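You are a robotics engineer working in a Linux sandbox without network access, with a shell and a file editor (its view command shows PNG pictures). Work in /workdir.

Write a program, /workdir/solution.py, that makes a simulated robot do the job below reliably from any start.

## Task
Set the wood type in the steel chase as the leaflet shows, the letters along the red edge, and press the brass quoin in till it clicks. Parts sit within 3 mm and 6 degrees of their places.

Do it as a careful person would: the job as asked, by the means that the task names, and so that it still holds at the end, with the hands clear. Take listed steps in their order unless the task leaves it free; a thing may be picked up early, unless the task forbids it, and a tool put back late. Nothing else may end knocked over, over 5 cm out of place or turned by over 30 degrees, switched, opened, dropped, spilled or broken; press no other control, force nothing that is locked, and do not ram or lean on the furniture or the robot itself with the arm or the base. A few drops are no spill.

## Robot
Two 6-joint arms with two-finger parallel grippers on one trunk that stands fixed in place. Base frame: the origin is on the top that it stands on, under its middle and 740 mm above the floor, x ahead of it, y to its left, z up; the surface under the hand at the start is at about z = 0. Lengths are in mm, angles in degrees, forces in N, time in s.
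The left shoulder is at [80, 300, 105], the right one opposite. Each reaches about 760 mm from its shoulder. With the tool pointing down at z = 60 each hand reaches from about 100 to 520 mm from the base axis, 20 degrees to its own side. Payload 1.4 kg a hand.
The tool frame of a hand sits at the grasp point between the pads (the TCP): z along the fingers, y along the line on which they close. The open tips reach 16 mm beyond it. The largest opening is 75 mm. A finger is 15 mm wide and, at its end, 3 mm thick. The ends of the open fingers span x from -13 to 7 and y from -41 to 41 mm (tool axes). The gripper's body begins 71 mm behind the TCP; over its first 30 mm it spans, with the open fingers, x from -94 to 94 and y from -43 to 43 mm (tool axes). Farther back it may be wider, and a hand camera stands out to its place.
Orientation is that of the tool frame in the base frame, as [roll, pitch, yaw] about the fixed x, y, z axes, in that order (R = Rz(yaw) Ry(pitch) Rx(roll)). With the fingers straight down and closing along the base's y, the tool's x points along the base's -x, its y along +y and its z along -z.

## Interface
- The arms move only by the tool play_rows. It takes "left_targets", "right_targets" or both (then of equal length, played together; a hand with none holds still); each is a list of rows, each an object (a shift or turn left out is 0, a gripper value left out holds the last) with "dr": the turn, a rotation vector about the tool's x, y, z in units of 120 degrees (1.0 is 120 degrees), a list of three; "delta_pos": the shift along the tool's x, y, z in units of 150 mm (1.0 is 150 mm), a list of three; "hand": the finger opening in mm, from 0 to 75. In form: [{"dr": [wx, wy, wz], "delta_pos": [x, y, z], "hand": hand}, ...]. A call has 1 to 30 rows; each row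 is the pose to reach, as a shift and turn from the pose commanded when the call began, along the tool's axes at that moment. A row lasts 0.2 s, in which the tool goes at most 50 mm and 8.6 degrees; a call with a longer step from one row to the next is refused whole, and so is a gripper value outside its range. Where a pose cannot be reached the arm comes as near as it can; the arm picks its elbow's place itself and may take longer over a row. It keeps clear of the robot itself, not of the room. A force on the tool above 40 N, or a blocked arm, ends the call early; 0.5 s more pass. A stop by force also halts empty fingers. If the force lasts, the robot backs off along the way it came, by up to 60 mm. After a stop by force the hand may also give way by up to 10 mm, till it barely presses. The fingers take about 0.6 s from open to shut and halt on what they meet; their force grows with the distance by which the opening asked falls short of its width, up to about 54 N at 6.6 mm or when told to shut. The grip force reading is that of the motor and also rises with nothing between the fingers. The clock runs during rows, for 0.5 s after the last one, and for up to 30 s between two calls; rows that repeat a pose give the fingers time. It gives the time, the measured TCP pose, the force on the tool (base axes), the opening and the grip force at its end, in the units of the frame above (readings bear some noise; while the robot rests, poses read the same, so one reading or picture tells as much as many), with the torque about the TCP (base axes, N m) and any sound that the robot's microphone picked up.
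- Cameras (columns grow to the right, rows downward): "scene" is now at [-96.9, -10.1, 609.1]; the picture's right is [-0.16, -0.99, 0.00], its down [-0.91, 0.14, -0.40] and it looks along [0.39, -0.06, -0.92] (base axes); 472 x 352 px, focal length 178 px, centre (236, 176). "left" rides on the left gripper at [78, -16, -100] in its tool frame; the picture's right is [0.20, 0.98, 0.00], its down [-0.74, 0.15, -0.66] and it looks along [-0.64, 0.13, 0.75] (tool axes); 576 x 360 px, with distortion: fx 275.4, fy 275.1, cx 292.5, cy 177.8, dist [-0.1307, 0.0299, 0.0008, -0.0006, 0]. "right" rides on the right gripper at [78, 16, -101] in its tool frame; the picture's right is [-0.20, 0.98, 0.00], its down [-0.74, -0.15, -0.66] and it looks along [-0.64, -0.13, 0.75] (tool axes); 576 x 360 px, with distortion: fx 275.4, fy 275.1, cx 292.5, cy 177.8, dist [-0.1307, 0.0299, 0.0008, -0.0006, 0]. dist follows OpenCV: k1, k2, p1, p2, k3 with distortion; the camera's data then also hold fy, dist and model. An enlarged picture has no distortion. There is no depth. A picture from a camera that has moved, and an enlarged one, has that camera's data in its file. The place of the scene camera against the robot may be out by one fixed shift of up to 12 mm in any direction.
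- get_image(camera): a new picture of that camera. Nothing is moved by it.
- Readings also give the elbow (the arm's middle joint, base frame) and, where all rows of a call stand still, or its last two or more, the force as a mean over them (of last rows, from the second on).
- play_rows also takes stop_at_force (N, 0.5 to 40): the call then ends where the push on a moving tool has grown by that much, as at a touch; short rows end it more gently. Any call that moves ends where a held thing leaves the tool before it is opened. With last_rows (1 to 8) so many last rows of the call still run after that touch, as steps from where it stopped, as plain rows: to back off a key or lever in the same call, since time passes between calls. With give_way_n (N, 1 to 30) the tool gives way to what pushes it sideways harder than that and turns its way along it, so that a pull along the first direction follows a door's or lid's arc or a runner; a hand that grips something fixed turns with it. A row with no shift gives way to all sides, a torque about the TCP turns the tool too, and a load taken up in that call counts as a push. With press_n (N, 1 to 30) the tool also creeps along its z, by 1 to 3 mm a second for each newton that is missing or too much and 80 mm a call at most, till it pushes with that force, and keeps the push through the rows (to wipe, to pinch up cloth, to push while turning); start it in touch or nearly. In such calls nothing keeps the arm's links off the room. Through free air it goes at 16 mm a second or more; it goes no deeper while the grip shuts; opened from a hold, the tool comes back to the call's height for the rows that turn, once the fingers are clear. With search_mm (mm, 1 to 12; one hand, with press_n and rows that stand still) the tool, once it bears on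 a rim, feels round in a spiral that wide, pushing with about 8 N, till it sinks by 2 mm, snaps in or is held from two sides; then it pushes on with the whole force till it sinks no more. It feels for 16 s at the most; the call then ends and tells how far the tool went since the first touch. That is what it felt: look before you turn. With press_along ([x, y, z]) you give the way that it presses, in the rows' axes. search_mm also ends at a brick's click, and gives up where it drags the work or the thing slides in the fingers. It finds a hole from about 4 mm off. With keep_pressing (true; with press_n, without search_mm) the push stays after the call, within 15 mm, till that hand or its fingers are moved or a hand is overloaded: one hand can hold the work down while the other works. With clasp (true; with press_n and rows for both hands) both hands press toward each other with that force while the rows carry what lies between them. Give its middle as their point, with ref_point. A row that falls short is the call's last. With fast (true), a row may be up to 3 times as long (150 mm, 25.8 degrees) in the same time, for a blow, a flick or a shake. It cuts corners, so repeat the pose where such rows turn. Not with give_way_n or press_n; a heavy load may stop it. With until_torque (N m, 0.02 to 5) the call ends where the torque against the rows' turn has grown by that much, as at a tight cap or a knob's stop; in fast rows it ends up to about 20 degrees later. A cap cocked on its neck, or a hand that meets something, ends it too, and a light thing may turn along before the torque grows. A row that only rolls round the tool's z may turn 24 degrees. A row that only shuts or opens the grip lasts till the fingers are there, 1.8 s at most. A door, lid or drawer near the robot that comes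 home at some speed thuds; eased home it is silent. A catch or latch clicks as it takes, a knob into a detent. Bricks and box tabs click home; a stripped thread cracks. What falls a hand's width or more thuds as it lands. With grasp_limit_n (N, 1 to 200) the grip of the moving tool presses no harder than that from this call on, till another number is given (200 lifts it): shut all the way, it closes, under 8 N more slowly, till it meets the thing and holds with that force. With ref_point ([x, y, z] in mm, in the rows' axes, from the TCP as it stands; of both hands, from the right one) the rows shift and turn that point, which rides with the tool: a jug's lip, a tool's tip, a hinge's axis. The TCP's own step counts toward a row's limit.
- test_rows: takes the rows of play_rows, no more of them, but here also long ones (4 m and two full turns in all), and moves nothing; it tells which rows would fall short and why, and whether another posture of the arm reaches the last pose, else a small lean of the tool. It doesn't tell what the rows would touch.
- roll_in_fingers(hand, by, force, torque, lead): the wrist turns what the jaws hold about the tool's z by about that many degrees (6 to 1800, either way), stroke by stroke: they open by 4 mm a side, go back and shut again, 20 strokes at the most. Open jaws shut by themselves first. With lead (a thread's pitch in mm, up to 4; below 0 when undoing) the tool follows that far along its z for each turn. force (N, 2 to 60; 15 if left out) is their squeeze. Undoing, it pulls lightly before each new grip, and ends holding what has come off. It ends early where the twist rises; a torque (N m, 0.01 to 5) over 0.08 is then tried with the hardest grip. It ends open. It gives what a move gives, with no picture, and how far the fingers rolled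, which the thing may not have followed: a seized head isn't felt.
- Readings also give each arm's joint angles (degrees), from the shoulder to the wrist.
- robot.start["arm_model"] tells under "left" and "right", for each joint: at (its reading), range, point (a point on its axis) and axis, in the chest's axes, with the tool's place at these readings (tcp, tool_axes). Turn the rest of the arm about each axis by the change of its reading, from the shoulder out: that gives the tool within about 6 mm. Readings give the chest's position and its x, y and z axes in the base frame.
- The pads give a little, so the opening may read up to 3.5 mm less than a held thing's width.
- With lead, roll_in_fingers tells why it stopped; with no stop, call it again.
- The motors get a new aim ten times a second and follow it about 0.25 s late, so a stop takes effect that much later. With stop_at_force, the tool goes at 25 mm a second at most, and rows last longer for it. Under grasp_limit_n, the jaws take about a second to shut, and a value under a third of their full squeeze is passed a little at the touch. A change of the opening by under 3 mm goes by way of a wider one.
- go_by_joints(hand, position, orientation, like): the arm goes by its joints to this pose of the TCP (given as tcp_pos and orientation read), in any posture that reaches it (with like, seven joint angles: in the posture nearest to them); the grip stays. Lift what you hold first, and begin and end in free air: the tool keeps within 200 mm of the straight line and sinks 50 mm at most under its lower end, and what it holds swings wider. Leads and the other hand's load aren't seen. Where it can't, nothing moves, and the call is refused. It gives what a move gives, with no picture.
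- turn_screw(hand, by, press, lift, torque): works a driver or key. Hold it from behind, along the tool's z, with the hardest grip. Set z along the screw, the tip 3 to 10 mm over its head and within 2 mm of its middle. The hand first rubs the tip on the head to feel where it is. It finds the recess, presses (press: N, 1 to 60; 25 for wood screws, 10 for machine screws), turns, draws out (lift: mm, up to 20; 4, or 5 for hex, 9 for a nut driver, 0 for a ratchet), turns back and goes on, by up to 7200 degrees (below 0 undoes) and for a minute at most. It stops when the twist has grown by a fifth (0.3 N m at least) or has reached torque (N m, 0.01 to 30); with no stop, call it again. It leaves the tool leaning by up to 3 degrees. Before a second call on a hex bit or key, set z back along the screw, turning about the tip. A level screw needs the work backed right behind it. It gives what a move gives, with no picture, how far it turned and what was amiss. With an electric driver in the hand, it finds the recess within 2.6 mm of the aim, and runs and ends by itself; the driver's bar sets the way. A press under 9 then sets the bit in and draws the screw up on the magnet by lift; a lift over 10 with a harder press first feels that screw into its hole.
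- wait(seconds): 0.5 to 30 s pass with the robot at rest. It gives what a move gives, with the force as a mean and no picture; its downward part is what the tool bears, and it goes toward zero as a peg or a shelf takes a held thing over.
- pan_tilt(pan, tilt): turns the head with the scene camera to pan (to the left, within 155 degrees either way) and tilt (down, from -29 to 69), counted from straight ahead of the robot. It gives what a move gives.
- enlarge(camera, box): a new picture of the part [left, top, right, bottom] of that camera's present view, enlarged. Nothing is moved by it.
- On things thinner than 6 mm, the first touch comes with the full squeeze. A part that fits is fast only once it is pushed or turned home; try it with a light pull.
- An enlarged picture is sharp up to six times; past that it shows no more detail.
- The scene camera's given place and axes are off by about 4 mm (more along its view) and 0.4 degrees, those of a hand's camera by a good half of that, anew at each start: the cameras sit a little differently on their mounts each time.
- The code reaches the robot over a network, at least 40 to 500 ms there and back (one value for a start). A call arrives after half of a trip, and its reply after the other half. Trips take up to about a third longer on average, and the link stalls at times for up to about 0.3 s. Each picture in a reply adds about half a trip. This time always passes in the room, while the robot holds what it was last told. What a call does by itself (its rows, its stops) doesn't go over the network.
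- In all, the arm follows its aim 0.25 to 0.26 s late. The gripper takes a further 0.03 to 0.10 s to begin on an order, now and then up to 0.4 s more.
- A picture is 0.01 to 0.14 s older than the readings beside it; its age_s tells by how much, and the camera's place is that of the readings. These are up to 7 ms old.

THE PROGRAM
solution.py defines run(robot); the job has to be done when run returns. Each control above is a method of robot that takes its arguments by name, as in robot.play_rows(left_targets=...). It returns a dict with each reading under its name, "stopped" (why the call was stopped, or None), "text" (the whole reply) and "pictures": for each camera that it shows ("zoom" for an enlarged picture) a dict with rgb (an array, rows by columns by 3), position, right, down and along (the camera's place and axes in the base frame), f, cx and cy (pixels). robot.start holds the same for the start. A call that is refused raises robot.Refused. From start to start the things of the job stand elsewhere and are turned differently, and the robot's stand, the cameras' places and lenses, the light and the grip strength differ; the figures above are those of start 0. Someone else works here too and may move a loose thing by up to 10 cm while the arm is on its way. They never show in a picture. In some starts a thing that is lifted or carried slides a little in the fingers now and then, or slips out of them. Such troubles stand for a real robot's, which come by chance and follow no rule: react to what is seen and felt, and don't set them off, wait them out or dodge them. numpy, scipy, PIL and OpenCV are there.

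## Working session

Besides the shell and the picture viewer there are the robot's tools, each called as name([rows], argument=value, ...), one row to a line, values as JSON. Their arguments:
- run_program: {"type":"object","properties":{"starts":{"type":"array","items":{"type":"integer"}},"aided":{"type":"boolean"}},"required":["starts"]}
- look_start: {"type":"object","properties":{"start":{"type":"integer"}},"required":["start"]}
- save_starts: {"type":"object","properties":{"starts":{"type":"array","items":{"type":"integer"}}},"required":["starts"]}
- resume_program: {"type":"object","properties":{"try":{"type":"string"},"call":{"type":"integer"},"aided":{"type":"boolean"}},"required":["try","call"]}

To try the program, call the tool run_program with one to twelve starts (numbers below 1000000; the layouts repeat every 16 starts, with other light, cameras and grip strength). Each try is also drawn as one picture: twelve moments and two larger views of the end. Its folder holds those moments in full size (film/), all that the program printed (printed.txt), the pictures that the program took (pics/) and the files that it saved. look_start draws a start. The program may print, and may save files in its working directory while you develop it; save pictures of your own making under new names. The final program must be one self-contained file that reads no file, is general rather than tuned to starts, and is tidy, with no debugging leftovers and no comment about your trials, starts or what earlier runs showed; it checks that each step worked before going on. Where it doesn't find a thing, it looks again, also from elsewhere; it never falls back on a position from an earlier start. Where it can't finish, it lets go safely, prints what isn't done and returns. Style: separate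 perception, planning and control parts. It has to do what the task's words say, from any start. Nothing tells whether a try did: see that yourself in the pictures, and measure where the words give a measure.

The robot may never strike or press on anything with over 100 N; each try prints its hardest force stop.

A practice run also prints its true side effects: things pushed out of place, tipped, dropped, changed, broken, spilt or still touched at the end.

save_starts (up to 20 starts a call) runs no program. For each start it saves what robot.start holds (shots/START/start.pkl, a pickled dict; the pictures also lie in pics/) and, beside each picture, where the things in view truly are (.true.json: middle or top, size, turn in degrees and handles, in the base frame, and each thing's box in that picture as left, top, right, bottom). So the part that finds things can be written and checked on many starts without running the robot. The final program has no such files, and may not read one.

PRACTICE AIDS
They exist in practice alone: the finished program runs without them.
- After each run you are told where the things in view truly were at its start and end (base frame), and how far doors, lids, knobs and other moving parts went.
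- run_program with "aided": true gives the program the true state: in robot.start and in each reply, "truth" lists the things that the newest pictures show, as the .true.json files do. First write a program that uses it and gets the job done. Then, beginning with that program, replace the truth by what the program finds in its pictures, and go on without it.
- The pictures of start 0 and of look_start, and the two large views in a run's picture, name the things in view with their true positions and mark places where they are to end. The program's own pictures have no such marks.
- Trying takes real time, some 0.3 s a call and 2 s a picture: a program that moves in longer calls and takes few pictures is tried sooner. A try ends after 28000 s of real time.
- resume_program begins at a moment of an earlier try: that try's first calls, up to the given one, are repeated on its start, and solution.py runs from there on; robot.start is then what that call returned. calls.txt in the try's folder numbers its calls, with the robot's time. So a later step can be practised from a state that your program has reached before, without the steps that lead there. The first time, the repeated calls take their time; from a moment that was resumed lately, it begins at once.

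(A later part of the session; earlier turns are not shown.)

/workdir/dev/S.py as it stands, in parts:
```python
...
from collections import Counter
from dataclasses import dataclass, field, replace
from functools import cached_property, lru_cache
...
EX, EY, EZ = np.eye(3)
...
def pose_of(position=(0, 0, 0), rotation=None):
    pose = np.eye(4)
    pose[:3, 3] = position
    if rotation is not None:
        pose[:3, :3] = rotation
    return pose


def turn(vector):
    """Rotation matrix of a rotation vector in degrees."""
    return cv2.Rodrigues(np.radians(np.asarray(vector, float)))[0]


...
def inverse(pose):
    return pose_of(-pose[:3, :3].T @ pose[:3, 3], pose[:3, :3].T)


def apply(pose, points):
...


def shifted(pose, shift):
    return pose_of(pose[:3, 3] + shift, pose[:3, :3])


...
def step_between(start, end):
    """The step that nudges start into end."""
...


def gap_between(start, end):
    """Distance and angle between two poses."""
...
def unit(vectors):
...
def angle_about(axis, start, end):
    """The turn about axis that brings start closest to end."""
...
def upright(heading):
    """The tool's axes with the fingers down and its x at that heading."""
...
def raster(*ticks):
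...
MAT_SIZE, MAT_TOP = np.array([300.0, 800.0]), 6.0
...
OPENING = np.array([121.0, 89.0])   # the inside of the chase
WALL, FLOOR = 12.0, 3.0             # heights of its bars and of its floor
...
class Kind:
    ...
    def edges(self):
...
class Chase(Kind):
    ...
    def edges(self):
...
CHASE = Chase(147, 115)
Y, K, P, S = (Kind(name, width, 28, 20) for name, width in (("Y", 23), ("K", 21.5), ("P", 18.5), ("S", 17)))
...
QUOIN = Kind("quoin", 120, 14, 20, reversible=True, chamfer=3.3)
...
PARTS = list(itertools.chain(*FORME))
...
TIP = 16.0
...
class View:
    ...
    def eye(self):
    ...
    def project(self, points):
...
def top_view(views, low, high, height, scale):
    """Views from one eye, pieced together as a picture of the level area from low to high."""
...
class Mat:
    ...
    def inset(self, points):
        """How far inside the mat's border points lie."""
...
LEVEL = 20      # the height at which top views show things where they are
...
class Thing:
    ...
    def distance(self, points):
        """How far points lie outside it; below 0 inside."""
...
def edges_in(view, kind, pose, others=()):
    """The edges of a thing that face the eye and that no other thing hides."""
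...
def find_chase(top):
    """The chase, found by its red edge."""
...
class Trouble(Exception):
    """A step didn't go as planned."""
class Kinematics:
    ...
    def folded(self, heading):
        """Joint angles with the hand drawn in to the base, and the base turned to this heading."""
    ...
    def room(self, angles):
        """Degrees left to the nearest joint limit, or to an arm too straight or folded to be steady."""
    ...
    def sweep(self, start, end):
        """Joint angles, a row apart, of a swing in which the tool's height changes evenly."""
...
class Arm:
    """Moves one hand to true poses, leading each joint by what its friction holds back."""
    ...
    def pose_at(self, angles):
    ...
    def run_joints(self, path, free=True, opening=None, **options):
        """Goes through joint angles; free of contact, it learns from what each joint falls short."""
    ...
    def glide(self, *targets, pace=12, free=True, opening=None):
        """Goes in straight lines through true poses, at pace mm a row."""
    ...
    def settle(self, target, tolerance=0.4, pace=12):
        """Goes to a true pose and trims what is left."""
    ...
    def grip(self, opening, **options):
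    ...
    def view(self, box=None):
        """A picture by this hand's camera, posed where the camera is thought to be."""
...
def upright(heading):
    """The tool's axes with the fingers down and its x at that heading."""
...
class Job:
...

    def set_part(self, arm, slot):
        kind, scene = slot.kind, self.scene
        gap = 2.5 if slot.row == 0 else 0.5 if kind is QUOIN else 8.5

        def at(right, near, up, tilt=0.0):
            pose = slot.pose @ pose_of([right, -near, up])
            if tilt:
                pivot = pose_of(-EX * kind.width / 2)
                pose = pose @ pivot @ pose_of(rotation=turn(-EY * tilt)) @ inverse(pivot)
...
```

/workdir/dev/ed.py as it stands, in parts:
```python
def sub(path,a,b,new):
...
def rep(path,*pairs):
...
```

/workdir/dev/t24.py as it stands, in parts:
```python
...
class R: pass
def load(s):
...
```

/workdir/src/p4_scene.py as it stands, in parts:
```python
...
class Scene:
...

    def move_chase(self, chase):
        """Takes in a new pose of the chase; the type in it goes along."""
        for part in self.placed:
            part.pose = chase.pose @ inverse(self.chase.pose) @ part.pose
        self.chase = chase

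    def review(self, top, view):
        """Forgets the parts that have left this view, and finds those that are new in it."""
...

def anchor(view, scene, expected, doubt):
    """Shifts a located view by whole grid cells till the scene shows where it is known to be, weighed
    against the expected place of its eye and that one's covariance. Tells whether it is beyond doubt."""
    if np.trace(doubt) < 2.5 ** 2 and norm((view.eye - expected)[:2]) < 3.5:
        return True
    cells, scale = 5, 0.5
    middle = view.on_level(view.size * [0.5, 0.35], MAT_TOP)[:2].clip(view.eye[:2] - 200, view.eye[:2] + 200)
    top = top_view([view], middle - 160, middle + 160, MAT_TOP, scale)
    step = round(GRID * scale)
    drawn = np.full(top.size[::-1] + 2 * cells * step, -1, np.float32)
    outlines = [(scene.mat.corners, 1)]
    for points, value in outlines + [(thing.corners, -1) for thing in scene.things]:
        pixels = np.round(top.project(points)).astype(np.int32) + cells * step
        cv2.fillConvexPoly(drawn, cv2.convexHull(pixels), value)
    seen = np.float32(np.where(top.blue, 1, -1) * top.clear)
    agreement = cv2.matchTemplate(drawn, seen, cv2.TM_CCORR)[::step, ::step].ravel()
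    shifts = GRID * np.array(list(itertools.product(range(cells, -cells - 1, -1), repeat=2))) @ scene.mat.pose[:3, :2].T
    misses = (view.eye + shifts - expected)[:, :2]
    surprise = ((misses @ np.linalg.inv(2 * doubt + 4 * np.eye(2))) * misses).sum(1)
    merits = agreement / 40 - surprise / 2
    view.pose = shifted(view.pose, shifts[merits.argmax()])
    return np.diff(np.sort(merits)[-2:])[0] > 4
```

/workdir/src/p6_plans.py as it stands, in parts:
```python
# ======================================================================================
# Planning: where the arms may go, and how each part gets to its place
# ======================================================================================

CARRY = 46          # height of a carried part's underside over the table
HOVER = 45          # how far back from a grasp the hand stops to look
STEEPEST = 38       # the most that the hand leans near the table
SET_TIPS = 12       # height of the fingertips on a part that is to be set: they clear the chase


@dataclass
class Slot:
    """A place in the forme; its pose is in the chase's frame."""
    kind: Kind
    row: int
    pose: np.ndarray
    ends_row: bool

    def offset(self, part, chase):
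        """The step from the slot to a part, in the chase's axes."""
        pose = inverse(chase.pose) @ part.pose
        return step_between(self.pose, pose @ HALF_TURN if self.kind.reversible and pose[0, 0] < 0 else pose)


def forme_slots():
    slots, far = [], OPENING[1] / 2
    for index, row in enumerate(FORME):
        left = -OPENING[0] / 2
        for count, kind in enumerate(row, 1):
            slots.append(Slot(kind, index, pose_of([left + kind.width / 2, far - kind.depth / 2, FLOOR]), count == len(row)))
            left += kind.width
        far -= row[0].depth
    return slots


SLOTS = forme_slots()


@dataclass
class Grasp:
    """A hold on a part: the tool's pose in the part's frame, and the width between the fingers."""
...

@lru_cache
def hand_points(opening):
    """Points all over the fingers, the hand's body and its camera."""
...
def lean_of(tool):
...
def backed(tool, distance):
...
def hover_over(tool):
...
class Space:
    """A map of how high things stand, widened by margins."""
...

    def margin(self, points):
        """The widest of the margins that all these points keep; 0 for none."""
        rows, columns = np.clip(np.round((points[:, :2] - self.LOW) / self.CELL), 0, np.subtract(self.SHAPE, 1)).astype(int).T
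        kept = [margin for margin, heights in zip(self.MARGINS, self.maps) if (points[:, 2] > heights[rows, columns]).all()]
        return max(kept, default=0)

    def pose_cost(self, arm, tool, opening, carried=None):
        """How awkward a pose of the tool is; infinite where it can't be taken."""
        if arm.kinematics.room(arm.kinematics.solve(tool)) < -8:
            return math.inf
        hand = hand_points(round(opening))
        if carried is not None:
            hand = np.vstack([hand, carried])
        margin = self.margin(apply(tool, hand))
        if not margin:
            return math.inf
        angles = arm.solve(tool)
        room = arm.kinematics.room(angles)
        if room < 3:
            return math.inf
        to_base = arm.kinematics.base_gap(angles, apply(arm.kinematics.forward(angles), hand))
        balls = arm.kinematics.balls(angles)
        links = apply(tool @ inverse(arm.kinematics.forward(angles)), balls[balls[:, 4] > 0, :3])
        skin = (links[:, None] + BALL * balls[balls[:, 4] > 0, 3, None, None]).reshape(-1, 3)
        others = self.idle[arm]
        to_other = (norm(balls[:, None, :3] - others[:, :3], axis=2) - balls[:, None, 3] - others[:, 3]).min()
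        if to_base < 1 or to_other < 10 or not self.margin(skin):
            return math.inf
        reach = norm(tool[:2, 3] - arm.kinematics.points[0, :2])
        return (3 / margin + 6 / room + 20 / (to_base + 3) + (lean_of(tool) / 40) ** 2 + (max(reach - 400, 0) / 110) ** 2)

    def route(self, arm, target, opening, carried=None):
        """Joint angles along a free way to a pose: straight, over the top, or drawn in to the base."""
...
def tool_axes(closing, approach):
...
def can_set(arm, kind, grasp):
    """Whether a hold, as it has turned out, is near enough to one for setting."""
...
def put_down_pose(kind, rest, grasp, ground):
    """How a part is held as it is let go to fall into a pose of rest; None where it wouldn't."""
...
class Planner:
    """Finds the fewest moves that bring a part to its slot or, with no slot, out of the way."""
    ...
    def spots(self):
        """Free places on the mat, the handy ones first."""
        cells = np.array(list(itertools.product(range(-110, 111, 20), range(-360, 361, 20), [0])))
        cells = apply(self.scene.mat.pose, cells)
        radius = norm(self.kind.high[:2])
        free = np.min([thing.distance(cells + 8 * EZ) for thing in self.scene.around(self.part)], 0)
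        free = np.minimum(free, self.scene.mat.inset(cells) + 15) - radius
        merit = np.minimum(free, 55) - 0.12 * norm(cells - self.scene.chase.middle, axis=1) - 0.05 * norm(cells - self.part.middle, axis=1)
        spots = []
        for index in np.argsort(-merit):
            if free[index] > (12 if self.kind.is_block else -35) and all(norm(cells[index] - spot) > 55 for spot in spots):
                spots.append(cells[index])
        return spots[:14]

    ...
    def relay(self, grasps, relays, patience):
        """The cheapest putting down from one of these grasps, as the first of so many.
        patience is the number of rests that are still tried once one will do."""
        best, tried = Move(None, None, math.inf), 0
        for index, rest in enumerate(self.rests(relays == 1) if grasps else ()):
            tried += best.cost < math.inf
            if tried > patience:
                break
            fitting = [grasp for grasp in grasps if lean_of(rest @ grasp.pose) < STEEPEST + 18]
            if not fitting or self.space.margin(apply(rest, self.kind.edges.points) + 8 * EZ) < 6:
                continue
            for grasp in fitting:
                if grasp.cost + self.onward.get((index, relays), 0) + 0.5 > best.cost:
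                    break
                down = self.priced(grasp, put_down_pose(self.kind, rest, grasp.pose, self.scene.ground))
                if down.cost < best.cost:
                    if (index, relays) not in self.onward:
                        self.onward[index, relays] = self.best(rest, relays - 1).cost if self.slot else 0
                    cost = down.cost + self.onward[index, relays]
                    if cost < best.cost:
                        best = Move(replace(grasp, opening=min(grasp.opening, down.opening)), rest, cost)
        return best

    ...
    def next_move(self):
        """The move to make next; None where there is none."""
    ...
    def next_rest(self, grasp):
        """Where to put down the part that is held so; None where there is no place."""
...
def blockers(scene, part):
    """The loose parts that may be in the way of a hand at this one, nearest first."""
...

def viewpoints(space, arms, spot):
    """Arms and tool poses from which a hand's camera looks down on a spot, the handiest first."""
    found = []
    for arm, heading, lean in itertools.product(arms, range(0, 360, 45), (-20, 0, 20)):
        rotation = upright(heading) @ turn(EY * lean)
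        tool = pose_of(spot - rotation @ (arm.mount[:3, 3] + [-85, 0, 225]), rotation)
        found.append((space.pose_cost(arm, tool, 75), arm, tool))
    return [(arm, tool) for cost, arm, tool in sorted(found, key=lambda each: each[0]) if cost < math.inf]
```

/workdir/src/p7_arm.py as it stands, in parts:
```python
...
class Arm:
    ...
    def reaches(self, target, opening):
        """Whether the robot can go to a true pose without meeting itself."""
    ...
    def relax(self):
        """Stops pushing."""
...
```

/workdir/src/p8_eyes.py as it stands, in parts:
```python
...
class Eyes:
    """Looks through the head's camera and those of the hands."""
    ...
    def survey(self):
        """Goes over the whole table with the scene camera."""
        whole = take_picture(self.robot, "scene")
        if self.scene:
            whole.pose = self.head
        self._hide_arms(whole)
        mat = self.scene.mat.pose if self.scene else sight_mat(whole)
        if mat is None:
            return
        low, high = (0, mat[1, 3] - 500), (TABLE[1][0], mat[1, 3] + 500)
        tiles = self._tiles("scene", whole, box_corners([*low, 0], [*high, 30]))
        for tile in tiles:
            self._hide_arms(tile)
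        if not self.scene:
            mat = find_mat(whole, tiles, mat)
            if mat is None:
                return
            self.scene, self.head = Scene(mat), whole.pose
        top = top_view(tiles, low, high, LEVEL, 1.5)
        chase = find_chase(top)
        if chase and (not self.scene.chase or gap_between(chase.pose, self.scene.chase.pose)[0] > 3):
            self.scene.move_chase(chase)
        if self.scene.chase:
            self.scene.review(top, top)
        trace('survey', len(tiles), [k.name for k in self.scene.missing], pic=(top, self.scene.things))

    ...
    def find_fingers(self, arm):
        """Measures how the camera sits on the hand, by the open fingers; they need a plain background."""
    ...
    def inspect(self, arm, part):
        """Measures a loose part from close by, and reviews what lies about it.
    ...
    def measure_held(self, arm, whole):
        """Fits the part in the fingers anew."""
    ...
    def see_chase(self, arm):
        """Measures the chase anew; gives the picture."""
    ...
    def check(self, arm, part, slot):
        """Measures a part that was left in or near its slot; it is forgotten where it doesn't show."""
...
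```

```bash
cd /workdir; python3 - <<'E'
import sys; sys.path.insert(0,'dev')
from ed import *
rep('p8_eyes.py',('''        top = top_view(tiles, low, high, LEVEL, 1.5)
        chase = find_chase(top)
        if chase and (not self.scene.chase or gap_between(chase.pose, self.scene.chase.pose)[0] > 3):
            self.scene.move_chase(chase)
        if self.scene.chase:
            self.scene.review(top, top)
''','''        top = top_view(tiles, low, high, LEVEL, 1.5)
        self.scene.take_in(top)
'''),('''        self.scene.review(top, top)
        trace('scan''','''        self.scene.take_in(top)
        trace('scan'''))
rep('p4_scene.py',('''

def anchor(''','''
    def take_in(self, top):
        """The same for a wide top view, in which the chase is looked for too."""
        chase = find_chase(top)
        if chase and (not self.chase or np.greater(gap_between(chase.pose, self.chase.pose), (4, 3)).any()):
            self.move_chase(chase)
        if self.chase:
            self.review(top, top)


def anchor('''),('''    def move_chase(self''','''    def is_in_chase(self, part):
        corners = apply(inverse(self.chase.pose), part.kind.edges.at(part.pose).points)
        return (np.abs(corners[:, :2]) < CHASE.high[:2] - 3).all(1).any()

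    def move_chase(self'''))
rep('p6_plans.py',('''        return step_between(self.pose, pose @ HALF_TURN if self.kind.reversible and pose[0, 0] < 0 else pose)
''','''        return step_between(self.pose, pose @ HALF_TURN if self.kind.reversible and pose[0, 0] < 0 else pose)

    def lag(self, part, chase):
        """How far a part has yet to be pushed toward the red edge; None unless it stands ready for that."""
        x, y, z, *lean, yaw = self.offset(part, chase)
        level = z < 12 and norm(lean) < 9 if self.kind is QUOIN else z < 2.5 and norm(lean) < 4.5
        if level and -2.5 < x < (2.5 if self.ends_row else 6) and -16 < y < 3 and abs(yaw) < 9:
            return self.kind.width / 2 * math.radians(max(abs(yaw) - 0.7, 0)) - y
        return None
'''),('''def viewpoints(''','''def clear_spots(scene, arm):
    """Bare places on the mat in easy reach of an arm, the best first."""
    cells = apply(scene.mat.pose, raster(range(-100, 101, 20), range(-340, 341, 20), [0]))
    free = np.min([scene.mat.inset(cells)] + [thing.distance(cells) for thing in scene.things], 0)
    reach = norm((cells - arm.kinematics.points[0])[:, :2], axis=1)
    merit = np.minimum(free, 90) - 0.2 * np.abs(reach - 320) - 0.1 * norm(cells - scene.mat.pose[:3, 3], axis=1)
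    return cells[np.argsort(-merit)][:72:12]


def viewpoints('''),
('np.array(list(itertools.product(range(-110, 111, 20), range(-360, 361, 20), [0])))\n        cells = apply(self.scene.mat.pose, cells)','apply(self.scene.mat.pose, raster(range(-110, 111, 20), range(-360, 361, 20), [0]))'))
import os
os.remove('src/p9_job.py')
open('src/p9_hands.py','w').write('''# ======================================================================================
# Control: taking, setting, pushing and pressing parts
# ======================================================================================


class Hands:
    """The two arms, of which one works while the other is folded away."""

    SIDE_GAP = 3.5                              # between a part that comes down and its left neighbour
    ROW_GAPS = (2.5, 10.5, 9.5, 8.3, 0.5)       # and the row before; a finger has to fit in there

    def __init__(self, arms, eyes):
        self.arms, self.eyes = arms, eyes
        self.parks = {arm: arm.angles for arm in arms}
        self.active = None
        self.calibrated = set()

    @property
    def scene(self):
        return self.eyes.scene

    def space(self, without=None):
        return Space(self.scene, {arm: arm.angles for arm in self.arms}, without)

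    def _travel(self, arm, target, opening=None):
        carried = apply(arm.held.pose, arm.held.kind.edges.points[::3]) if arm.held else None
        path = self.space().route(arm, target, arm.opening if opening is None else opening, carried)
        arm.run_joints(path, opening=opening)

    def park(self, arms):
        for arm in sorted(arms, key=lambda arm: arm is not self.active):
            if np.abs(arm.angles - self.parks[arm]).max() < 4:
                continue
            if self.scene:
                self._travel(arm, arm.pose_at(self.parks[arm]))
            else:
                arm.run_joints(arm.kinematics.sweep(arm.angles, self.parks[arm]))

    def go(self, arm, target, opening=None):
        """Takes a free way to a pose, after the other arm has made room."""
        self.park([other for other in self.arms if other is not arm])
        self.active = arm
        if arm not in self.calibrated:
            self._calibrate(arm)
        self._travel(arm, target, opening)

    def _calibrate(self, arm):
        """Measures over the bare mat how the camera sits on the hand, and where the hand truly is."""
        self.calibrated.add(arm)
        for spot in clear_spots(self.scene, arm):
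            way = unit((spot - arm.kinematics.points[0]) * [1, 1, 0])
            tool = pose_of(spot - 40 * way + 85 * EZ, upright(180 + angle_about(EZ, EX, way)))
            if self.space().pose_cost(arm, tool, 75) < math.inf:
                self._travel(arm, tool, 75)
                if self.eyes.find_fingers(arm):
                    break
        self.eyes.look(arm)

    def scan(self, spot):
        for arm, tool in viewpoints(self.space(), self.arms, spot)[:1]:
            self.go(arm, tool, 75)
            self.eyes.scan(arm, spot)

    def rise(self, arm):
        """Lifts the hand, with what it holds, clear of the things on the table."""
        points = np.vstack([hand_points(round(arm.opening))] + ([arm.held.corners] if arm.held else []))
        rise = CARRY - apply(arm.pose, points)[:, 2].min()
        if rise > 2:
            arm.glide(shifted(arm.pose, rise * EZ), pace=16)

    def pick(self, part, grasp):
        """Takes a part, unless it turns out to lie otherwise than the grasp was planned for."""
        arm = grasp.arm
        self.go(arm, hover_over(part.pose @ grasp.pose), grasp.opening)
        seen = self.eyes.inspect(arm, part)
        if not seen or seen.kind is not part.kind or np.greater(gap_between(part.pose, seen.pose), (8, 10)).any():
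            return
        tool = seen.pose @ grasp.pose
        if self.space(seen).pose_cost(arm, tool, grasp.opening) == math.inf:
            return
        if not arm.reaches(tool, grasp.opening):
            raise Trouble(f"the {arm.side} arm can't reach the {part.kind.name}")
        arm.settle(backed(tool, 16), 1.5)
        if arm.settle(tool, pace=6) > 3.5:
            raise Trouble(f"the fingers met something at the {part.kind.name}")
        x, _, z, _, swing, _ = step_between(np.eye(4), inverse(tool) @ arm.pose)
        arm.grip(0)
        trace('gripped', arm.opening, grasp.width, arm.reply[arm.side + '_gripper_force'])
        if not -3.5 < arm.opening - grasp.width < 1.5:
            arm.grip(grasp.opening)
            raise Trouble(f"the fingers didn't close on the {part.kind.name}")
        arm.held = replace(seen, pose=inverse(grasp.pose @ pose_of([x, 0, z], turn(EY * swing))))
        self.scene.loose.remove(seen)
        self.rise(arm)

    def let_go(self, arm, opening):
        arm.relax()
        part, arm.held = replace(arm.held, pose=arm.pose @ arm.held.pose), None
        self.scene.loose.append(part)
        arm.grip(opening)
        return part

    def put_down(self, arm, rest, opening):
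        """Leaves the held part on the mat, to be taken again."""
        def tool_at_rest():
            pose = put_down_pose(arm.held.kind, rest, inverse(arm.held.pose), self.scene.ground)
            if pose is None:
                raise Trouble(f"the {arm.held.kind.name} has turned in the fingers")
            return pose @ inverse(arm.held.pose)

        self.go(arm, shifted(tool_at_rest(), EZ * (CARRY - MAT_TOP)))
        whole = self.eyes.look(arm)
        self.eyes.measure_held(arm, whole)
        self.eyes.review(whole, rest[:3, 3])
        tool, space = tool_at_rest(), self.space()
        if space.pose_cost(arm, tool, opening) == math.inf or not space.has_room(arm.held.kind, rest):
            raise Trouble(f"the place for the {arm.held.kind.name} isn't free")
        arm.glide(shifted(tool, EZ * 5))
        arm.glide(shifted(tool, -EZ * 2), pace=3, free=False)
        part = self.let_go(arm, opening)
        x, y, _ = part.middle - apply(rest, part.kind.middle)
        part.pose = shifted(rest, [x, y, 0])
        arm.glide(backed(tool, 14), hover_over(tool), pace=16)

    def set_part(self, arm, slot):
        """Stands the held part in the chase, against its left neighbour."""
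        kind, scene = slot.kind, self.scene
        if kind.reversible and arm.held.pose[0, 0] * arm.outward > 0:
            arm.held.pose = arm.held.pose @ HALF_TURN
        side, gap = self.SIDE_GAP, self.ROW_GAPS[slot.row]
        if kind.is_block and slot.pose[0, 3] - kind.width / 2 > 1 - OPENING[0] / 2:
            side += max(SLOTS[len(scene.placed) - 1].offset(scene.placed[-1], scene.chase)[0], 0)

        def at(right, near, up, tilt=0.0):
            pivot = pose_of(-EX * kind.width / 2)
            pose = slot.pose @ pose_of([right, -near, up]) @ pivot @ pose_of(rotation=turn(-EY * tilt)) @ inverse(pivot)
            return scene.chase.pose @ pose @ inverse(arm.held.pose)

        def height():
            return slot.offset(replace(arm.held, pose=arm.pose @ arm.held.pose), scene.chase)[2]

        for attempt in range(3):
            self.go(arm, at(side, gap, CARRY - MAT_TOP))
            self.eyes.measure_held(arm, self.eyes.see_chase(arm))
            if arm.held.score < 0.4 or not can_set(arm, kind, inverse(arm.held.pose)):
                raise Trouble(f"the {kind.name} has shifted in the fingers")
            if gap_between(arm.pose, at(side, gap, CARRY - MAT_TOP))[0] > 15:
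                continue
            level = 12 if kind.is_block and slot.ends_row else 5.5
            tilt, push, end = 5 * (not kind.is_block), gap if slot.row else -2, level if kind is QUOIN else -2.5
            arm.settle(at(side + attempt, gap, 27, tilt))
            arm.settle(at(side + attempt, gap, level, tilt), pace=5)
            if height() < level + tilt + 4:
                arm.glide(at(-3, gap if slot.row else 1, level, tilt), at(-2.5, push, level), at(-1.5 + attempt / 2, push, end),
                          pace=2, free=False)
                trace('down', slot.offset(replace(arm.held, pose=arm.pose @ arm.held.pose), scene.chase).round(1), arm.force)
                if height() < max(end, 0) + 3:
                    break
            arm.relax()
            self.rise(arm)
        else:
            raise Trouble(f"the {kind.name} doesn't go into its place")
        part = self.let_go(arm, kind.depth + 7)
        arm.glide(shifted(arm.pose, EZ * 40), pace=20)
        self.eyes.check(arm, part, slot)

    def push_home(self, arm, part, slot):
        """Slides a part toward the red edge with the near one of the open fingers; the far one is raised."""
        facing, depth = -arm.outward, part.kind.depth
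        rotation = turn(EX * 18) @ tool_axes(-EY * facing, -EZ)
        x, y = slot.pose[:2, 3] + slot.offset(part, self.scene.chase)[:2] - [0, depth / 2]
        home = slot.pose[1, 3] - depth / 2

        def at(along, up):
            return self.scene.chase.pose @ pose_of([x, along, up] - rotation @ [0, facing * 37.5, TIP], rotation)

        self.go(arm, at(y - 3, 38), 75)
        self.eyes.look(arm)
        arm.settle(at(y - 3, 29))
        arm.settle(at(y - 3, WALL + 3), pace=5)
        arm.glide(at(min(y + 0.5, home), 7.5), at(home + 2.5, 7.5), pace=2, free=False)
        trace('pushed', step_between(at(home, 7.5), arm.pose).round(1), arm.force)
        arm.glide(at(home - 3, 8), at(home - 3, 28), at(home - 3, 52), pace=6, free=False)
        part.pose = self.scene.chase.pose @ slot.pose
        self.eyes.check(arm, part, slot)

    def press(self, arm, part, slot):
        """Presses on the quoin with the shut fingers, a little harder each time; tells whether it clicked."""
        def at(up):
            return self.scene.chase.pose @ slot.pose @ pose_of(EZ * (QUOIN.height + up + TIP), tool_axes(EY * arm.outward, -EZ))

        self.go(arm, at(35), 0)
        arm.settle(at(slot.offset(part, self.scene.chase)[2] + 6))
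        clicked = False
        for depth in (0, 6, 12, 18, 24, 30, 36, 42, 48, 54, 60):
            arm.glide(at(-depth), pace=3, free=False)
            trace('press', depth, step_between(at(0), arm.pose).round(1), arm.force, (arm.aim - arm.angles).round(2), arm.reply[arm.side + '_moment'], [(k, v) for k, v in arm.reply.items() if 'sound' in k])
            clicked = "click" in arm.reply["text"]
            if clicked or arm.force[2] > 33:
                trace(arm.reply['text'])
                break
        arm.glide(at(10), at(45), pace=6, free=False)
        arm.grip(75)
        self.eyes.check(arm, part, slot)
        return clicked
''')
rep('p6_plans.py',('''    def pose_cost(self''','''    def has_room(self, kind, rest):
        """Whether a part can be put down on the mat at this pose."""
        return self.margin(apply(rest, kind.edges.points) + 8 * EZ) >= 6

    def pose_cost(self'''),('self.space.margin(apply(rest, self.kind.edges.points) + 8 * EZ) < 6','not self.space.has_room(self.kind, rest)'))
open('src/pa_job.py','w').write('''# ======================================================================================
# The job: what to do next, as judged by what is seen
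# ======================================================================================


class Job:
    """Fills the slots of the forme in their order."""

    PATIENCE = 24       # steps that one slot may take

    def __init__(self, robot):
        self.arms = [Arm(robot, side) for side in ("left", "right")]
        self.eyes = Eyes(robot, self.arms)
        self.hands = Hands(self.arms, self.eyes)
        self.barred = []        # grasps that went wrong: arm, tool pose
        self.unfound = 0        # parts that the last search didn't turn up
        self.steps = self.pushes = 0
        self.clicked = False

    @property
    def scene(self):
        return self.eyes.scene

    def _fold(self, near, far):
        """Has the arms park turned outward by these angles: those that stand by the mat, and the others."""
        middle = self.scene.mat.pose[1, 3] if self.scene else 0
        self.hands.parks = {arm: arm.kinematics.folded(arm.outward * (near if arm.outward * middle > -30 else far))
                            for arm in self.arms}

    def _survey(self, outward):
        self._fold(outward, 0)
        self.hands.park(self.arms)
        self.eyes.survey()

    def _looks(self):
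        """Ever wider looks: about the hand, from the head with the arms turned aside, and over the whole table."""
        if self.hands.active:
            yield partial(self.hands.scan, self.hands.active.pose[:3, 3] * [1, 1, 0] + MAT_TOP * EZ)
        for outward in (0, -50, 55):
            yield partial(self._survey, outward)
        if self.scene:
            spots = apply(self.scene.mat.pose, raster((-220, -70, 80), range(-420, 421, 140), [0]))
            bases = np.array([arm.kinematics.points[0] for arm in self.arms])
            for spot in sorted(spots, key=lambda spot: norm(bases - spot, axis=1).min()):
                yield partial(self.hands.scan, spot)

    def search(self):
        """Looks till the chase and all parts are found, or there is nowhere left to look."""
        for look in self._looks():
            try:
                look()
            except Trouble as trouble:
                trace('look failed', trouble)
                continue
            if self.scene and self.scene.chase and not self.scene.missing:
                break
        self.unfound = len(self.scene.missing) if self.scene else 0

    def plan(self, part, slot):
        """The part to move next, and how: this one or, where no hand gets at it, one in its way."""
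        for mover, goal in [(part, slot)] + [(other, None) for other in blockers(self.scene, part)]:
            for near, far in ((25, 0), (60, 60)):
                self._fold(near, far)
                move = Planner(self.scene, self.hands.parks, mover, goal, self.barred).next_move()
                if move:
                    return mover, move
        self.barred = []
        self.scene.loose.remove(part)
        raise Trouble(f"no hand can take hold of the {part.kind.name}")

    def move(self, part, slot):
        part, move = self.plan(part, slot)
        arm = move.grasp.arm
        trace('== move', part.kind.name, part.middle.round(), arm.side, 'set' if move.rest is None else apply(move.rest, part.kind.middle).round(), round(move.cost, 1), 'lean', round(lean_of(part.pose @ move.grasp.pose)))
        try:
            self.hands.pick(part, move.grasp)
        except Trouble:
            self.barred.append((arm, part.pose @ move.grasp.pose))
            raise
        if arm.held and move.rest is None:
            self.pushes = 0
            self.hands.set_part(arm, slot)
        elif arm.held:
            self.hands.put_down(arm, move.rest, move.grasp.opening)

    def put_away(self, arm, slot):
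        """Frees a hand whose move went wrong."""
        part = replace(arm.held, pose=arm.pose @ arm.held.pose)
        grasp = Grasp(arm, inverse(arm.held.pose), np.ptp(arm.held.corners[:, 1]))
        for goal in (slot if slot and slot.kind is part.kind else None, None):
            move = Planner(self.scene, self.hands.parks, part, goal).next_rest(grasp)
            if move:
                return self.hands.put_down(arm, move.rest, move.grasp.opening)
        return self.hands.drop_gently(arm)

    def setter(self, part, slot):
        """The arm that works best at a slot."""
        setters = Planner(self.scene, self.hands.parks, part, slot).setters
        if not setters:
            raise Trouble("no arm reaches the chase")
        return min(setters, key=lambda arm: setters[arm] - 2 * (arm is self.hands.active))

    def step(self):
        """Does the one thing that is due."""
        scene, slot = self.scene, SLOTS[len(self.scene.placed) if self.scene else 0]
        for arm in self.arms:
            if arm.held:
                return self.put_away(arm, slot)
        parts = [part for part in scene.loose if part.kind is slot.kind] if scene and scene.chase else []
        if not parts or len(scene.missing) > self.unfound:
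            self.steps += 3 * (not parts)
            return self.search()
        part = min(parts, key=lambda part: norm(slot.offset(part, scene.chase)[:3]))
        strays = [other for other in scene.loose if other is not part and scene.is_in_chase(other)]
        lag = slot.lag(part, scene.chase)
        trace('step', len(scene.placed), part.kind.name, lag and round(lag, 1), self.pushes)
        if strays:
            return self.move(strays[0], None)
        if lag is None or self.pushes > 2 and lag > 3.5:
            return self.move(part, slot)
        if part.kind is QUOIN and not self.clicked:
            self.pushes += 1
            self.clicked = self.hands.press(self.setter(part, slot), part, slot)
            self.steps += 100 * (not self.clicked)
        elif part.kind is not QUOIN and lag > (2 if slot.row else 3.5) and self.pushes <= 2:
            self.pushes += 1
            self.hands.push_home(self.setter(part, slot), part, slot)
        else:
            scene.loose.remove(part)
            scene.placed.append(part)
            self.barred, self.steps, self.pushes = [], 0, 0
        return None

    def recover(self):
        """Brings the working hand clear after a step that went wrong."""
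        if self.hands.active:
            with suppress(Trouble):
                self.hands.active.relax()
                self.hands.rise(self.hands.active)

    def run(self):
        for arm in self.arms:
            arm.sync()
        while self.steps < self.PATIENCE and not (self.scene and len(self.scene.placed) == len(SLOTS)):
            self.steps += 1
            try:
                self.step()
            except Trouble as trouble:
                print(f"Going on after this: {trouble}.")
                trace('TROUBLE', trouble)
                self.recover()
        self.finish()

    def finish(self):
        """Lets go, clears the hands, and tells what isn't done."""
        for arm in self.arms:
            if arm.held:
                with suppress(Trouble):
                    self.put_away(arm, None)
            if arm.held:
                with suppress(Trouble):
                    self.hands.drop_gently(arm)
        self._fold(25, 0)
        with suppress(Trouble):
            self.hands.park(self.arms)
        unset = PARTS[len(self.scene.placed):] if self.scene else PARTS
        if unset:
            print("Not done. Not set:", ", ".join(kind.name for kind in unset))
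        else:
            print("The forme is set, and the quoin has clicked.")


def run(robot):
    Job(robot).run()
''')
rep('head.py',('from dataclasses','from contextlib import suppress\nfrom dataclasses'),('lru_cache','lru_cache, partial'))
rep('p9_hands.py',('''    def set_part(self''','''    def drop_gently(self, arm):
        """Lowers the held part onto what lies under it, and lets go."""
        points = apply(arm.pose, np.vstack([hand_points(round(arm.opening)), arm.held.kind.edges.at(arm.held.pose).points]))
        arm.glide(shifted(arm.pose, -EZ * (points[:, 2] - self.space().heights(points)).min()), pace=5, free=False)
        self.let_go(arm, min(arm.opening + 10, 75))
        self.rise(arm)

    def set_part(self'''))
sub('p6_plans.py','    def margin(self','    def has_room','''    def _cells(self, points):
        cells = np.clip(np.round((points[:, :2] - self.LOW) / self.CELL), 0, np.subtract(self.SHAPE, 1))
        return tuple(cells.astype(int).T)

    def heights(self, points):
        return self.maps[0][self._cells(points)]

    def margin(self, points):
        """The widest of the margins that all these points keep; 0 for none."""
        cells = self._cells(points)
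        return max((margin for margin, heights in zip(self.MARGINS, self.maps) if (points[:, 2] > heights[cells]).all()), default=0)

''')
E
cat > dev/dbg.py <<'E'
import S, cv2, numpy as np, os, time, pickle, traceback
np.set_printoptions(suppress=True,linewidth=200,precision=2)
N=[0]; R=[None]
def overlay(view,things):
    im=np.clip(view.rgb[...,::-1],0,255).astype(np.uint8).copy(); im[~view.clear]=(im[~view.clear]*[.8,.8,1]).astype(np.uint8)
    for th in things:
        for p in view.project(S.edges_in(view,th.kind,th.pose).points):
            if abs(p).max()<5000: cv2.circle(im,tuple(np.round(p).astype(int).tolist()),1,(0,255,0),-1)
    return im
def trace(*a,pic=None):
    tag=''
    if pic:
        N[0]+=1; os.makedirs('dbg',exist_ok=True); tag=f'#{N[0]}'
        cv2.imwrite(f'dbg/{N[0]:03d}.jpg',overlay(*pic))
        v=pic[0]; w=object.__new__(S.View); w.__dict__={k:x for k,x in v.__dict__.items() if k not in('colours','tones','raw_tones','blue')}; w.rgb=np.clip(v.rgb,0,255).astype(np.uint8)
        sc=R[0].job.scene if R[0] and R[0].job else None
        pickle.dump((a,w,[(t.kind.name,t.pose) for t in pic[1]],sc and (sc.mat.pose,[(t.kind.name,t.pose,t.score) for t in sc.things],len(sc.placed))),open(f'dbg/{N[0]:03d}.pkl','wb'))
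    with open('trace.txt','a') as f: print(f'[{R[0].n}]' if R[0] else '',*a,tag,file=f)
class Count:
    def __init__(s,r): s.r=r; s.n=0; s.start=r.start; s.Refused=r.Refused; s.job=None; s.truth=None; R[0]=s
    def __getattr__(s,k):
        if k.startswith('__'): raise AttributeError(k)
        f=getattr(s.r,k)
        def g(**a):
            s.n+=1; r=f(**a); s.last=r
            if r.get('truth'): s.truth=r['truth']
            if 'time_s' in r: s.t=r['time_s']
            import re
            m=re.search(r'(?im)^.*(sound|thud|click).*$',r.get('text',''))
            if m: trace('SOUND',m.group(0)[:200])
            return r
        return g
KI={k.name:k for k in S.KINDS+[S.CHASE]}
class P(pickle.Pickler):
    def persistent_id(s,o):
        if isinstance(o,Count): return 'robot'
        if isinstance(o,S.Kind): return o.name
class U(pickle.Unpickler):
    def persistent_load(s,i): return R[0] if i=='robot' else KI[i]
_step=S.Job.step
def step(self):
    R[0].job=self; os.makedirs('ck',exist_ok=True)
    for a in self.arms: a.reply={k:v for k,v in a.reply.items() if k!='pictures'}
    with open(f'ck/{R[0].n}.pkl','wb') as f: P(f).dump(self)
    return _step(self)
S.Job.step=step
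S.trace=trace
def main(robot,ck=None):
    robot=Count(robot); t0=time.process_time()
    try:
        if ck:
            job=U(open(ck,'rb')).load(); robot.n=int(os.path.basename(ck)[:-4]); job.steps-=1
            sync=S.Arm.sync; cnt=[0]
            def skip(self):
                cnt[0]+=1
                if cnt[0]>2: sync(self)
            S.Arm.sync=skip; job.run()
        else: S.run(robot)
    except Exception: print(traceback.format_exc()[-1500:]); trace(traceback.format_exc())
    print('calls',robot.n,'cpu',round(time.process_time()-t0))
E
cat > dev/stub.sh <<'E'
#!/bin/bash
# dev/stub.sh [checkpoint]
cd /workdir; python3 dev/build.py
CK=None; [ -n "$1" ] && CK="'/workdir/$1'"
printf "import sys\nsys.path.insert(0,'/workdir/dev')\nimport dbg\ndef run(robot): dbg.main(robot,$CK)\n" > solution.py
E
chmod +x dev/stub.sh; dev/stub.sh; python3 -m pyflakes dev/S.py 2>&1 | head; python3 dev/t23.py 3
```

```text
python3.13: No module named pyflakes
3 -5.0 2s Y:R0(7)R0(3) K:L0(7)L0(2) O:R0(2) O:L0(2) P:L15(3) S:R0(2) strip:L0(2) bat:R0(2) word:L0(2) pumpkin:L9(4) strip:R7(3) quoin:L0(4)
```

run_program(starts=[3], aided=true)

```text
start 3: the program ran to its end; ended at 1532 s after 1037 calls; force stops 0; side effects: none; picture: runs/016_start3/film.png
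truly, at the start (base frame, mm): letter y block middle [292.0, -177.0, 18.0], turned -9.0 degrees; letter k block middle [211.0, 257.0, 18.0], turned 167.0 degrees; letter o block middle [382.0, -312.0, 18.0], turned -150.0 degrees; letter o block middle [367.0, 46.0, 18.0], turned 156.0 degrees; letter p block middle [296.0, 404.0, 15.0], turned 152.0 degrees; letter s block middle [386.0, -193.0, 18.0], turned -127.0 degrees; bat block middle [442.0, -229.0, 18.0], turned -83.0 degrees; word block middle [252.0, 172.0, 18.0], turned 63.0 degrees; pumpkin block middle [147.0, -1.0, 15.0], turned -41.0 degrees; spacing strip middle [403.0, 197.0, 15.0], turned 2.0 degrees; spacing strip middle [142.0, -193.0, 12.0], turned -67.0 degrees; spring quoin middle [234.0, 330.0, 16.0], turned 16.0 degrees; type project board middle [315.0, -5.0, 3.0], turned -90.0 degrees; steel chase middle [265.0, -5.0, 12.0], turned -90.0 degrees; type leaflet middle [582.0, 1.0, 133.0], turned -89.0 degrees
truly, at the end (base frame, mm): letter y block middle [296.0, 44.0, 21.0], turned -90.0 degrees; letter k block middle [296.0, 22.0, 21.0], turned -90.0 degrees; letter o block middle [296.0, -19.0, 21.0], turned -90.0 degrees; letter o block middle [296.0, 1.0, 21.0], turned 90.0 degrees; letter p block middle [296.0, -38.0, 21.0], turned -90.0 degrees; letter s block middle [296.0, -56.0, 21.0], turned -90.0 degrees; bat block middle [259.0, 38.0, 21.0], turned -90.0 degrees; word block middle [259.0, -7.0, 21.0], turned -90.0 degrees; pumpkin block middle [259.0, -50.0, 21.0], turned -90.0 degrees; spacing strip middle [240.0, -5.0, 18.0], turned -90.0 degrees; spacing strip middle [278.0, -5.0, 18.0], turned -90.0 degrees; spring quoin middle [234.0, 330.0, 16.0], turned 16.0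 degrees; steel chase middle [265.0, -5.0, 12.0], turned -90.0 degrees; type project board middle [315.0, -5.0, 3.0], turned -90.0 degrees
Going on after this: the strip has shifted in the fingers.
Going on after this: no hand can take hold of the strip.
Going on after this: no hand can take hold of the strip.
Not done. Not set: strip, quoin
calls 1037 cpu 92
```

```bash
cd /workdir; head -40 runs/016_start3/trace.txt | cut -c1-150; echo ...; grep -E "check|flat/|TROUBLE|down|pushed" runs/016_start3/trace.txt | cut -c1-130 | head -70
```

```text
[20] seed [255. 171.  20.] 1.0 word 0.82 [259. 176.  16.] 0 
[20] seed [ 440. -222.   20.] 1.0 bat 0.84 [ 449. -225.   16.] 0 
[20] seed [ 297. -172.   20.] 0.99 Y 0.88 [ 299. -173.   16.] 0 
[20] seed [371.  50.  20.] 0.99 O 0.84 [374.  51.  16.] 0 
[20] seed [216. 260.  20.] 0.99 K 0.87 [217. 261.  16.] 0 
[20] seed [ 390. -187.   20.] 0.94 S 0.83 [ 393. -189.   16.] 0 
[20] seed [272. 343.  20.] 0.92 quoin 0.7 [240. 334.  16.] 0 
[20] seed [ 382. -297.   20.] 0.91 O 0.88 [ 389. -308.   16.] 0 
[20] seed [ 152. -200.   20.] 0.9 strip 0.59 [ 149. -189.   12.] 7 
[20] seed [152.   2.  20.] 0.85 pumpkin 0.86 [154.   4.  13.] 9 
[20] seed [432. 201.  20.] 0.76 strip 0.75 [411. 202.  15.] 0 
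[20] seed [284. 397.  20.] 0.34 P 0.52 [303. 409.  14.] 14 
[20] survey 15 [] #1
[20] step 0 Y None 0 
[20] == move Y [ 299. -173.   16.] right [ 291. -161.   16.] 7.5 lean 0 
[24] fingers right [ 0.9  0.2 -2.5] 
[25] look right (array([9.5, 2.1, 1. ]), np.True_) 
[27] look right (array([-0.8,  0.4, -0.8]), np.True_) 
[28] inspect Y 0.92 [ 0.1  0.2  0.  -0.   0.   0.6] #2
[30]    settle 0 [-0.9  0.1 -0.5 -0.1  0.5 -0.1] 
[35]    settle 3 [ 2.3  0.9  1.9  0.1 -0.7 -0.4] 
[36] gripped 26.9 28.0 55.0 
[39] look right (array([ 0.6,  0.7, -0.3]), True) 
[40] fit_held 0.88 [ 0.8  0.2 -0.9] across -0.2 swing -1.2 
[40] held Y 0.88 26.9 #3
[45] step 0 Y None 0 
[45] == move Y [ 291. -162.   16.] right set 2.3 lean 0 
[48] look right (array([-0.7, -0.1,  0.7]), True) 
[49] inspect Y 0.92 [-0.1 -1.   0.  -0.  -0.  -0.5] #4
[53]    settle 2 [-0.1  0.1 -1.2 -0.   0.3 -0.4] 
[54]    settle 0 [ 0.6 -0.2 -0.1  0.2 -0.  -0.2] 
[55] gripped 27.1 28 54.8 
[58] look right (array([-0.9,  0. , -0.4]), True) 
[58] chase 0.68 [0.49 0.1  0.   0.   0.   0.04] #5
[59] fit_held 0.86 [-0.1 -0.2  0.6] across -0.3 swing -0.5 
[59] held Y 0.86 27.1 #6
[64]    settle 3 [ 0.7  0.8  1.   0.  -0.1 -0.1] 
[66]    settle 1 [-0.3 -0.7 -0.2 -0.1  0.1 -0.2] 
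[67] down [-1.8  1.1  3.6  0.2  0.6  0. ] [-0.1  0.9  0.1] 
[71] look right (array([-0.6,  0.7, -0.1]), True) 
...
[67] down [-1.8  1.1  3.6  0.2  0.6  0. ] [-0.1  0.9  0.1] 
[83] down [-3.2  0.5  6.   0.2  0.3  0.2] [-0.2  0.3  2.6] 
[94] down [-1.6  0.3  0.2  0.1  0.1  0.1] [1.4 2.4 0.8] 
[99]    flat/raised 0.91 0.92 [ 0.1 -0.1  0.8  1.1 -0.6 -0.3] 
[99] check Y 0.91 [ 0.6 -0.5  0.   0.   0.1 -0.1] #12
[141] down [-0.2  0.9 -0.5 -0.1 -0.  -0.1] [-0.9 -1.2  3.7] 
[146]    flat/raised 0.91 0.92 [-0.3  0.2  1.1 -0.8  0.5 -0.2] 
[146] check K 0.91 [ 0.7 -0.3  0.   0.  -0.1 -0.1] #19
[169] down [-1.1  1.2 -0.5  0.  -0.5  0.1] [ 0.4 -0.2  3.2] 
[174]    flat/raised 0.92 0.93 [ 0.   0.6  1.4 -0.4 -0.2 -0.2] 
[174] check O 0.92 [ 0.7 -0.4  0.   0.1 -0.1  0.1] #24
[193] down [-1.2  0.7 -1.1 -0.1 -0.1 -0.3] [-0.5  0.7  0.4] 
[198]    flat/raised 0.9 0.91 [-0.   0.1  1.   1.8 -0.4  0.1] 
[198] check O 0.9 [-0.3 -0.1  0.   0.   0.1 -0.2] #29
[224] down [ 0.1  1.   0.4 -0.  -0.3  0.2] [-0.2  0.1  2.8] 
[229]    flat/raised 0.9 0.91 [ 0.1 -0.3  0.8 -1.7 -0.5 -0. ] 
[229] check P 0.9 [ 0.9 -0.7  0.   0.  -0.  -0.1] #36
[251] down [-0.7  0.3  0.5 -0.1  0.2  0.1] [-0.9  0.4  0. ] 
[256]    flat/raised 0.92 0.92 [ 0.   0.1  0.7  1.4 -0.3 -0. ] 
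[256] check S 0.92 [-0.2 -0.6  0.   0.  -0.  -0. ] #41
[267] TROUBLE the strip has shifted in the fingers 
[297] down [ -2.8 -11.6  -0.8  -0.2  -0.2   0.2] [0.4 1.  3.7] 
[302]    flat/raised 0.68 0.77 [-0.5 -4.  12.8 -1.1 -3.6 -0.2] 
[302] check strip 0.77 [  2.5 -12.6  12.8   3.7  -1.1  -0.2] #50
[314] pushed [-0.2 -1.1 -0.1 -0.2  0.2  0. ] [-2.2  1.9 -0.1] 
[317]    flat/raised 0.69 0.77 [-0.5  0.6  4.4  0.1 -0.8 -0.2] 
[317] check strip 0.69 [ 0.3  0.  -0.   0.1  0.   0.2] #53
[336] down [-1.3 -9.2  0.2  0.  -0.   0. ] [-0.3 -0.5  0.7] 
[341]    flat/raised 0.91 0.91 [ 0.1  0.   0.3  0.5 -0.4  0. ] 
[341] check bat 0.91 [ 0.3 -8.7  0.   0.   0.  -0.1] #58
[348] pushed [ 0.7  1.7  1.7  0.2 -0.2 -0. ] [-0.8 -1.  -0.8] 
[351]    flat/raised 0.89 0.89 [ 0.  -0.1  0.2  0.1 -0.4  0. ] 
[351] check bat 0.89 [ 0.  -0.1  0.   0.1  0.  -0.2] #60
[370] down [ 0.2 -9.2 -1.3  0.1 -0.3 -0. ] [-0.2 -1.1  2.9] 
[375]    flat/raised 0.89 0.88 [-0.1  0.5  0.7  0.3  0.  -0. ] 
[375] check word 0.89 [-0.  -9.7  0.   0.  -0.1  0.1] #65
[380] pushed [ 0.  -1.   0.1  0.   0.2 -0.1] [-0.7  2.  -0.3] 
[383]    flat/raised 0.89 0.89 [ 0.   0.   0.1  0.  -0.1  0. ] 
[383] check word 0.89 [ 0.2 -0.   0.   0.1 -0.   0. ] #67
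[401] down [-0.3 -9.7 -0.1  0.2 -0.4 -0.2] [ 0.7 -2.2  4.8] 
[406]    flat/raised 0.91 0.91 [ 0.1  0.4  0.7 -0.  -0.4  0.1] 
[406] check pumpkin 0.91 [ -0.3 -11.4   0.    0.1  -0.1  -0.2] #72
[413] pushed [ 0.5 -2.5  2.  -0.5  0.1 -0.1] [-0.3  1.   0.1] 
[416]    flat/raised 0.91 0.91 [-0.1  0.6  0.9  0.3 -0.5  0. ] 
[416] check pumpkin 0.91 [ 0.6  0.1  0.   0.  -0.1  0.1] #74
[436] down [-0.1 -7.8  0.2  0.1 -0.6 -0. ] [ 0.2 -1.2  4. ] 
[441]    flat/raised 0.63 0.66 [ 0.1  1.4  2.   2.  -1.1  0.2] 
[441] check strip 0.63 [-0.  -7.9  0.   0.1  0.   0.1] #79
[450] pushed [ 0.5 -1.1 -0.8 -0.1  0.5  0.2] [-1.6  0.9  0.5] 
[453]    flat/raised 0.66 0.77 [-0.2  1.8  2.7  2.3 -0.6  0.1] 
[453] check strip 0.77 [-0.2  0.   2.7  0.7  2.3  0.3] #81
[453] TROUBLE no hand can take hold of the strip 
[805] TROUBLE no hand can take hold of the strip 
```

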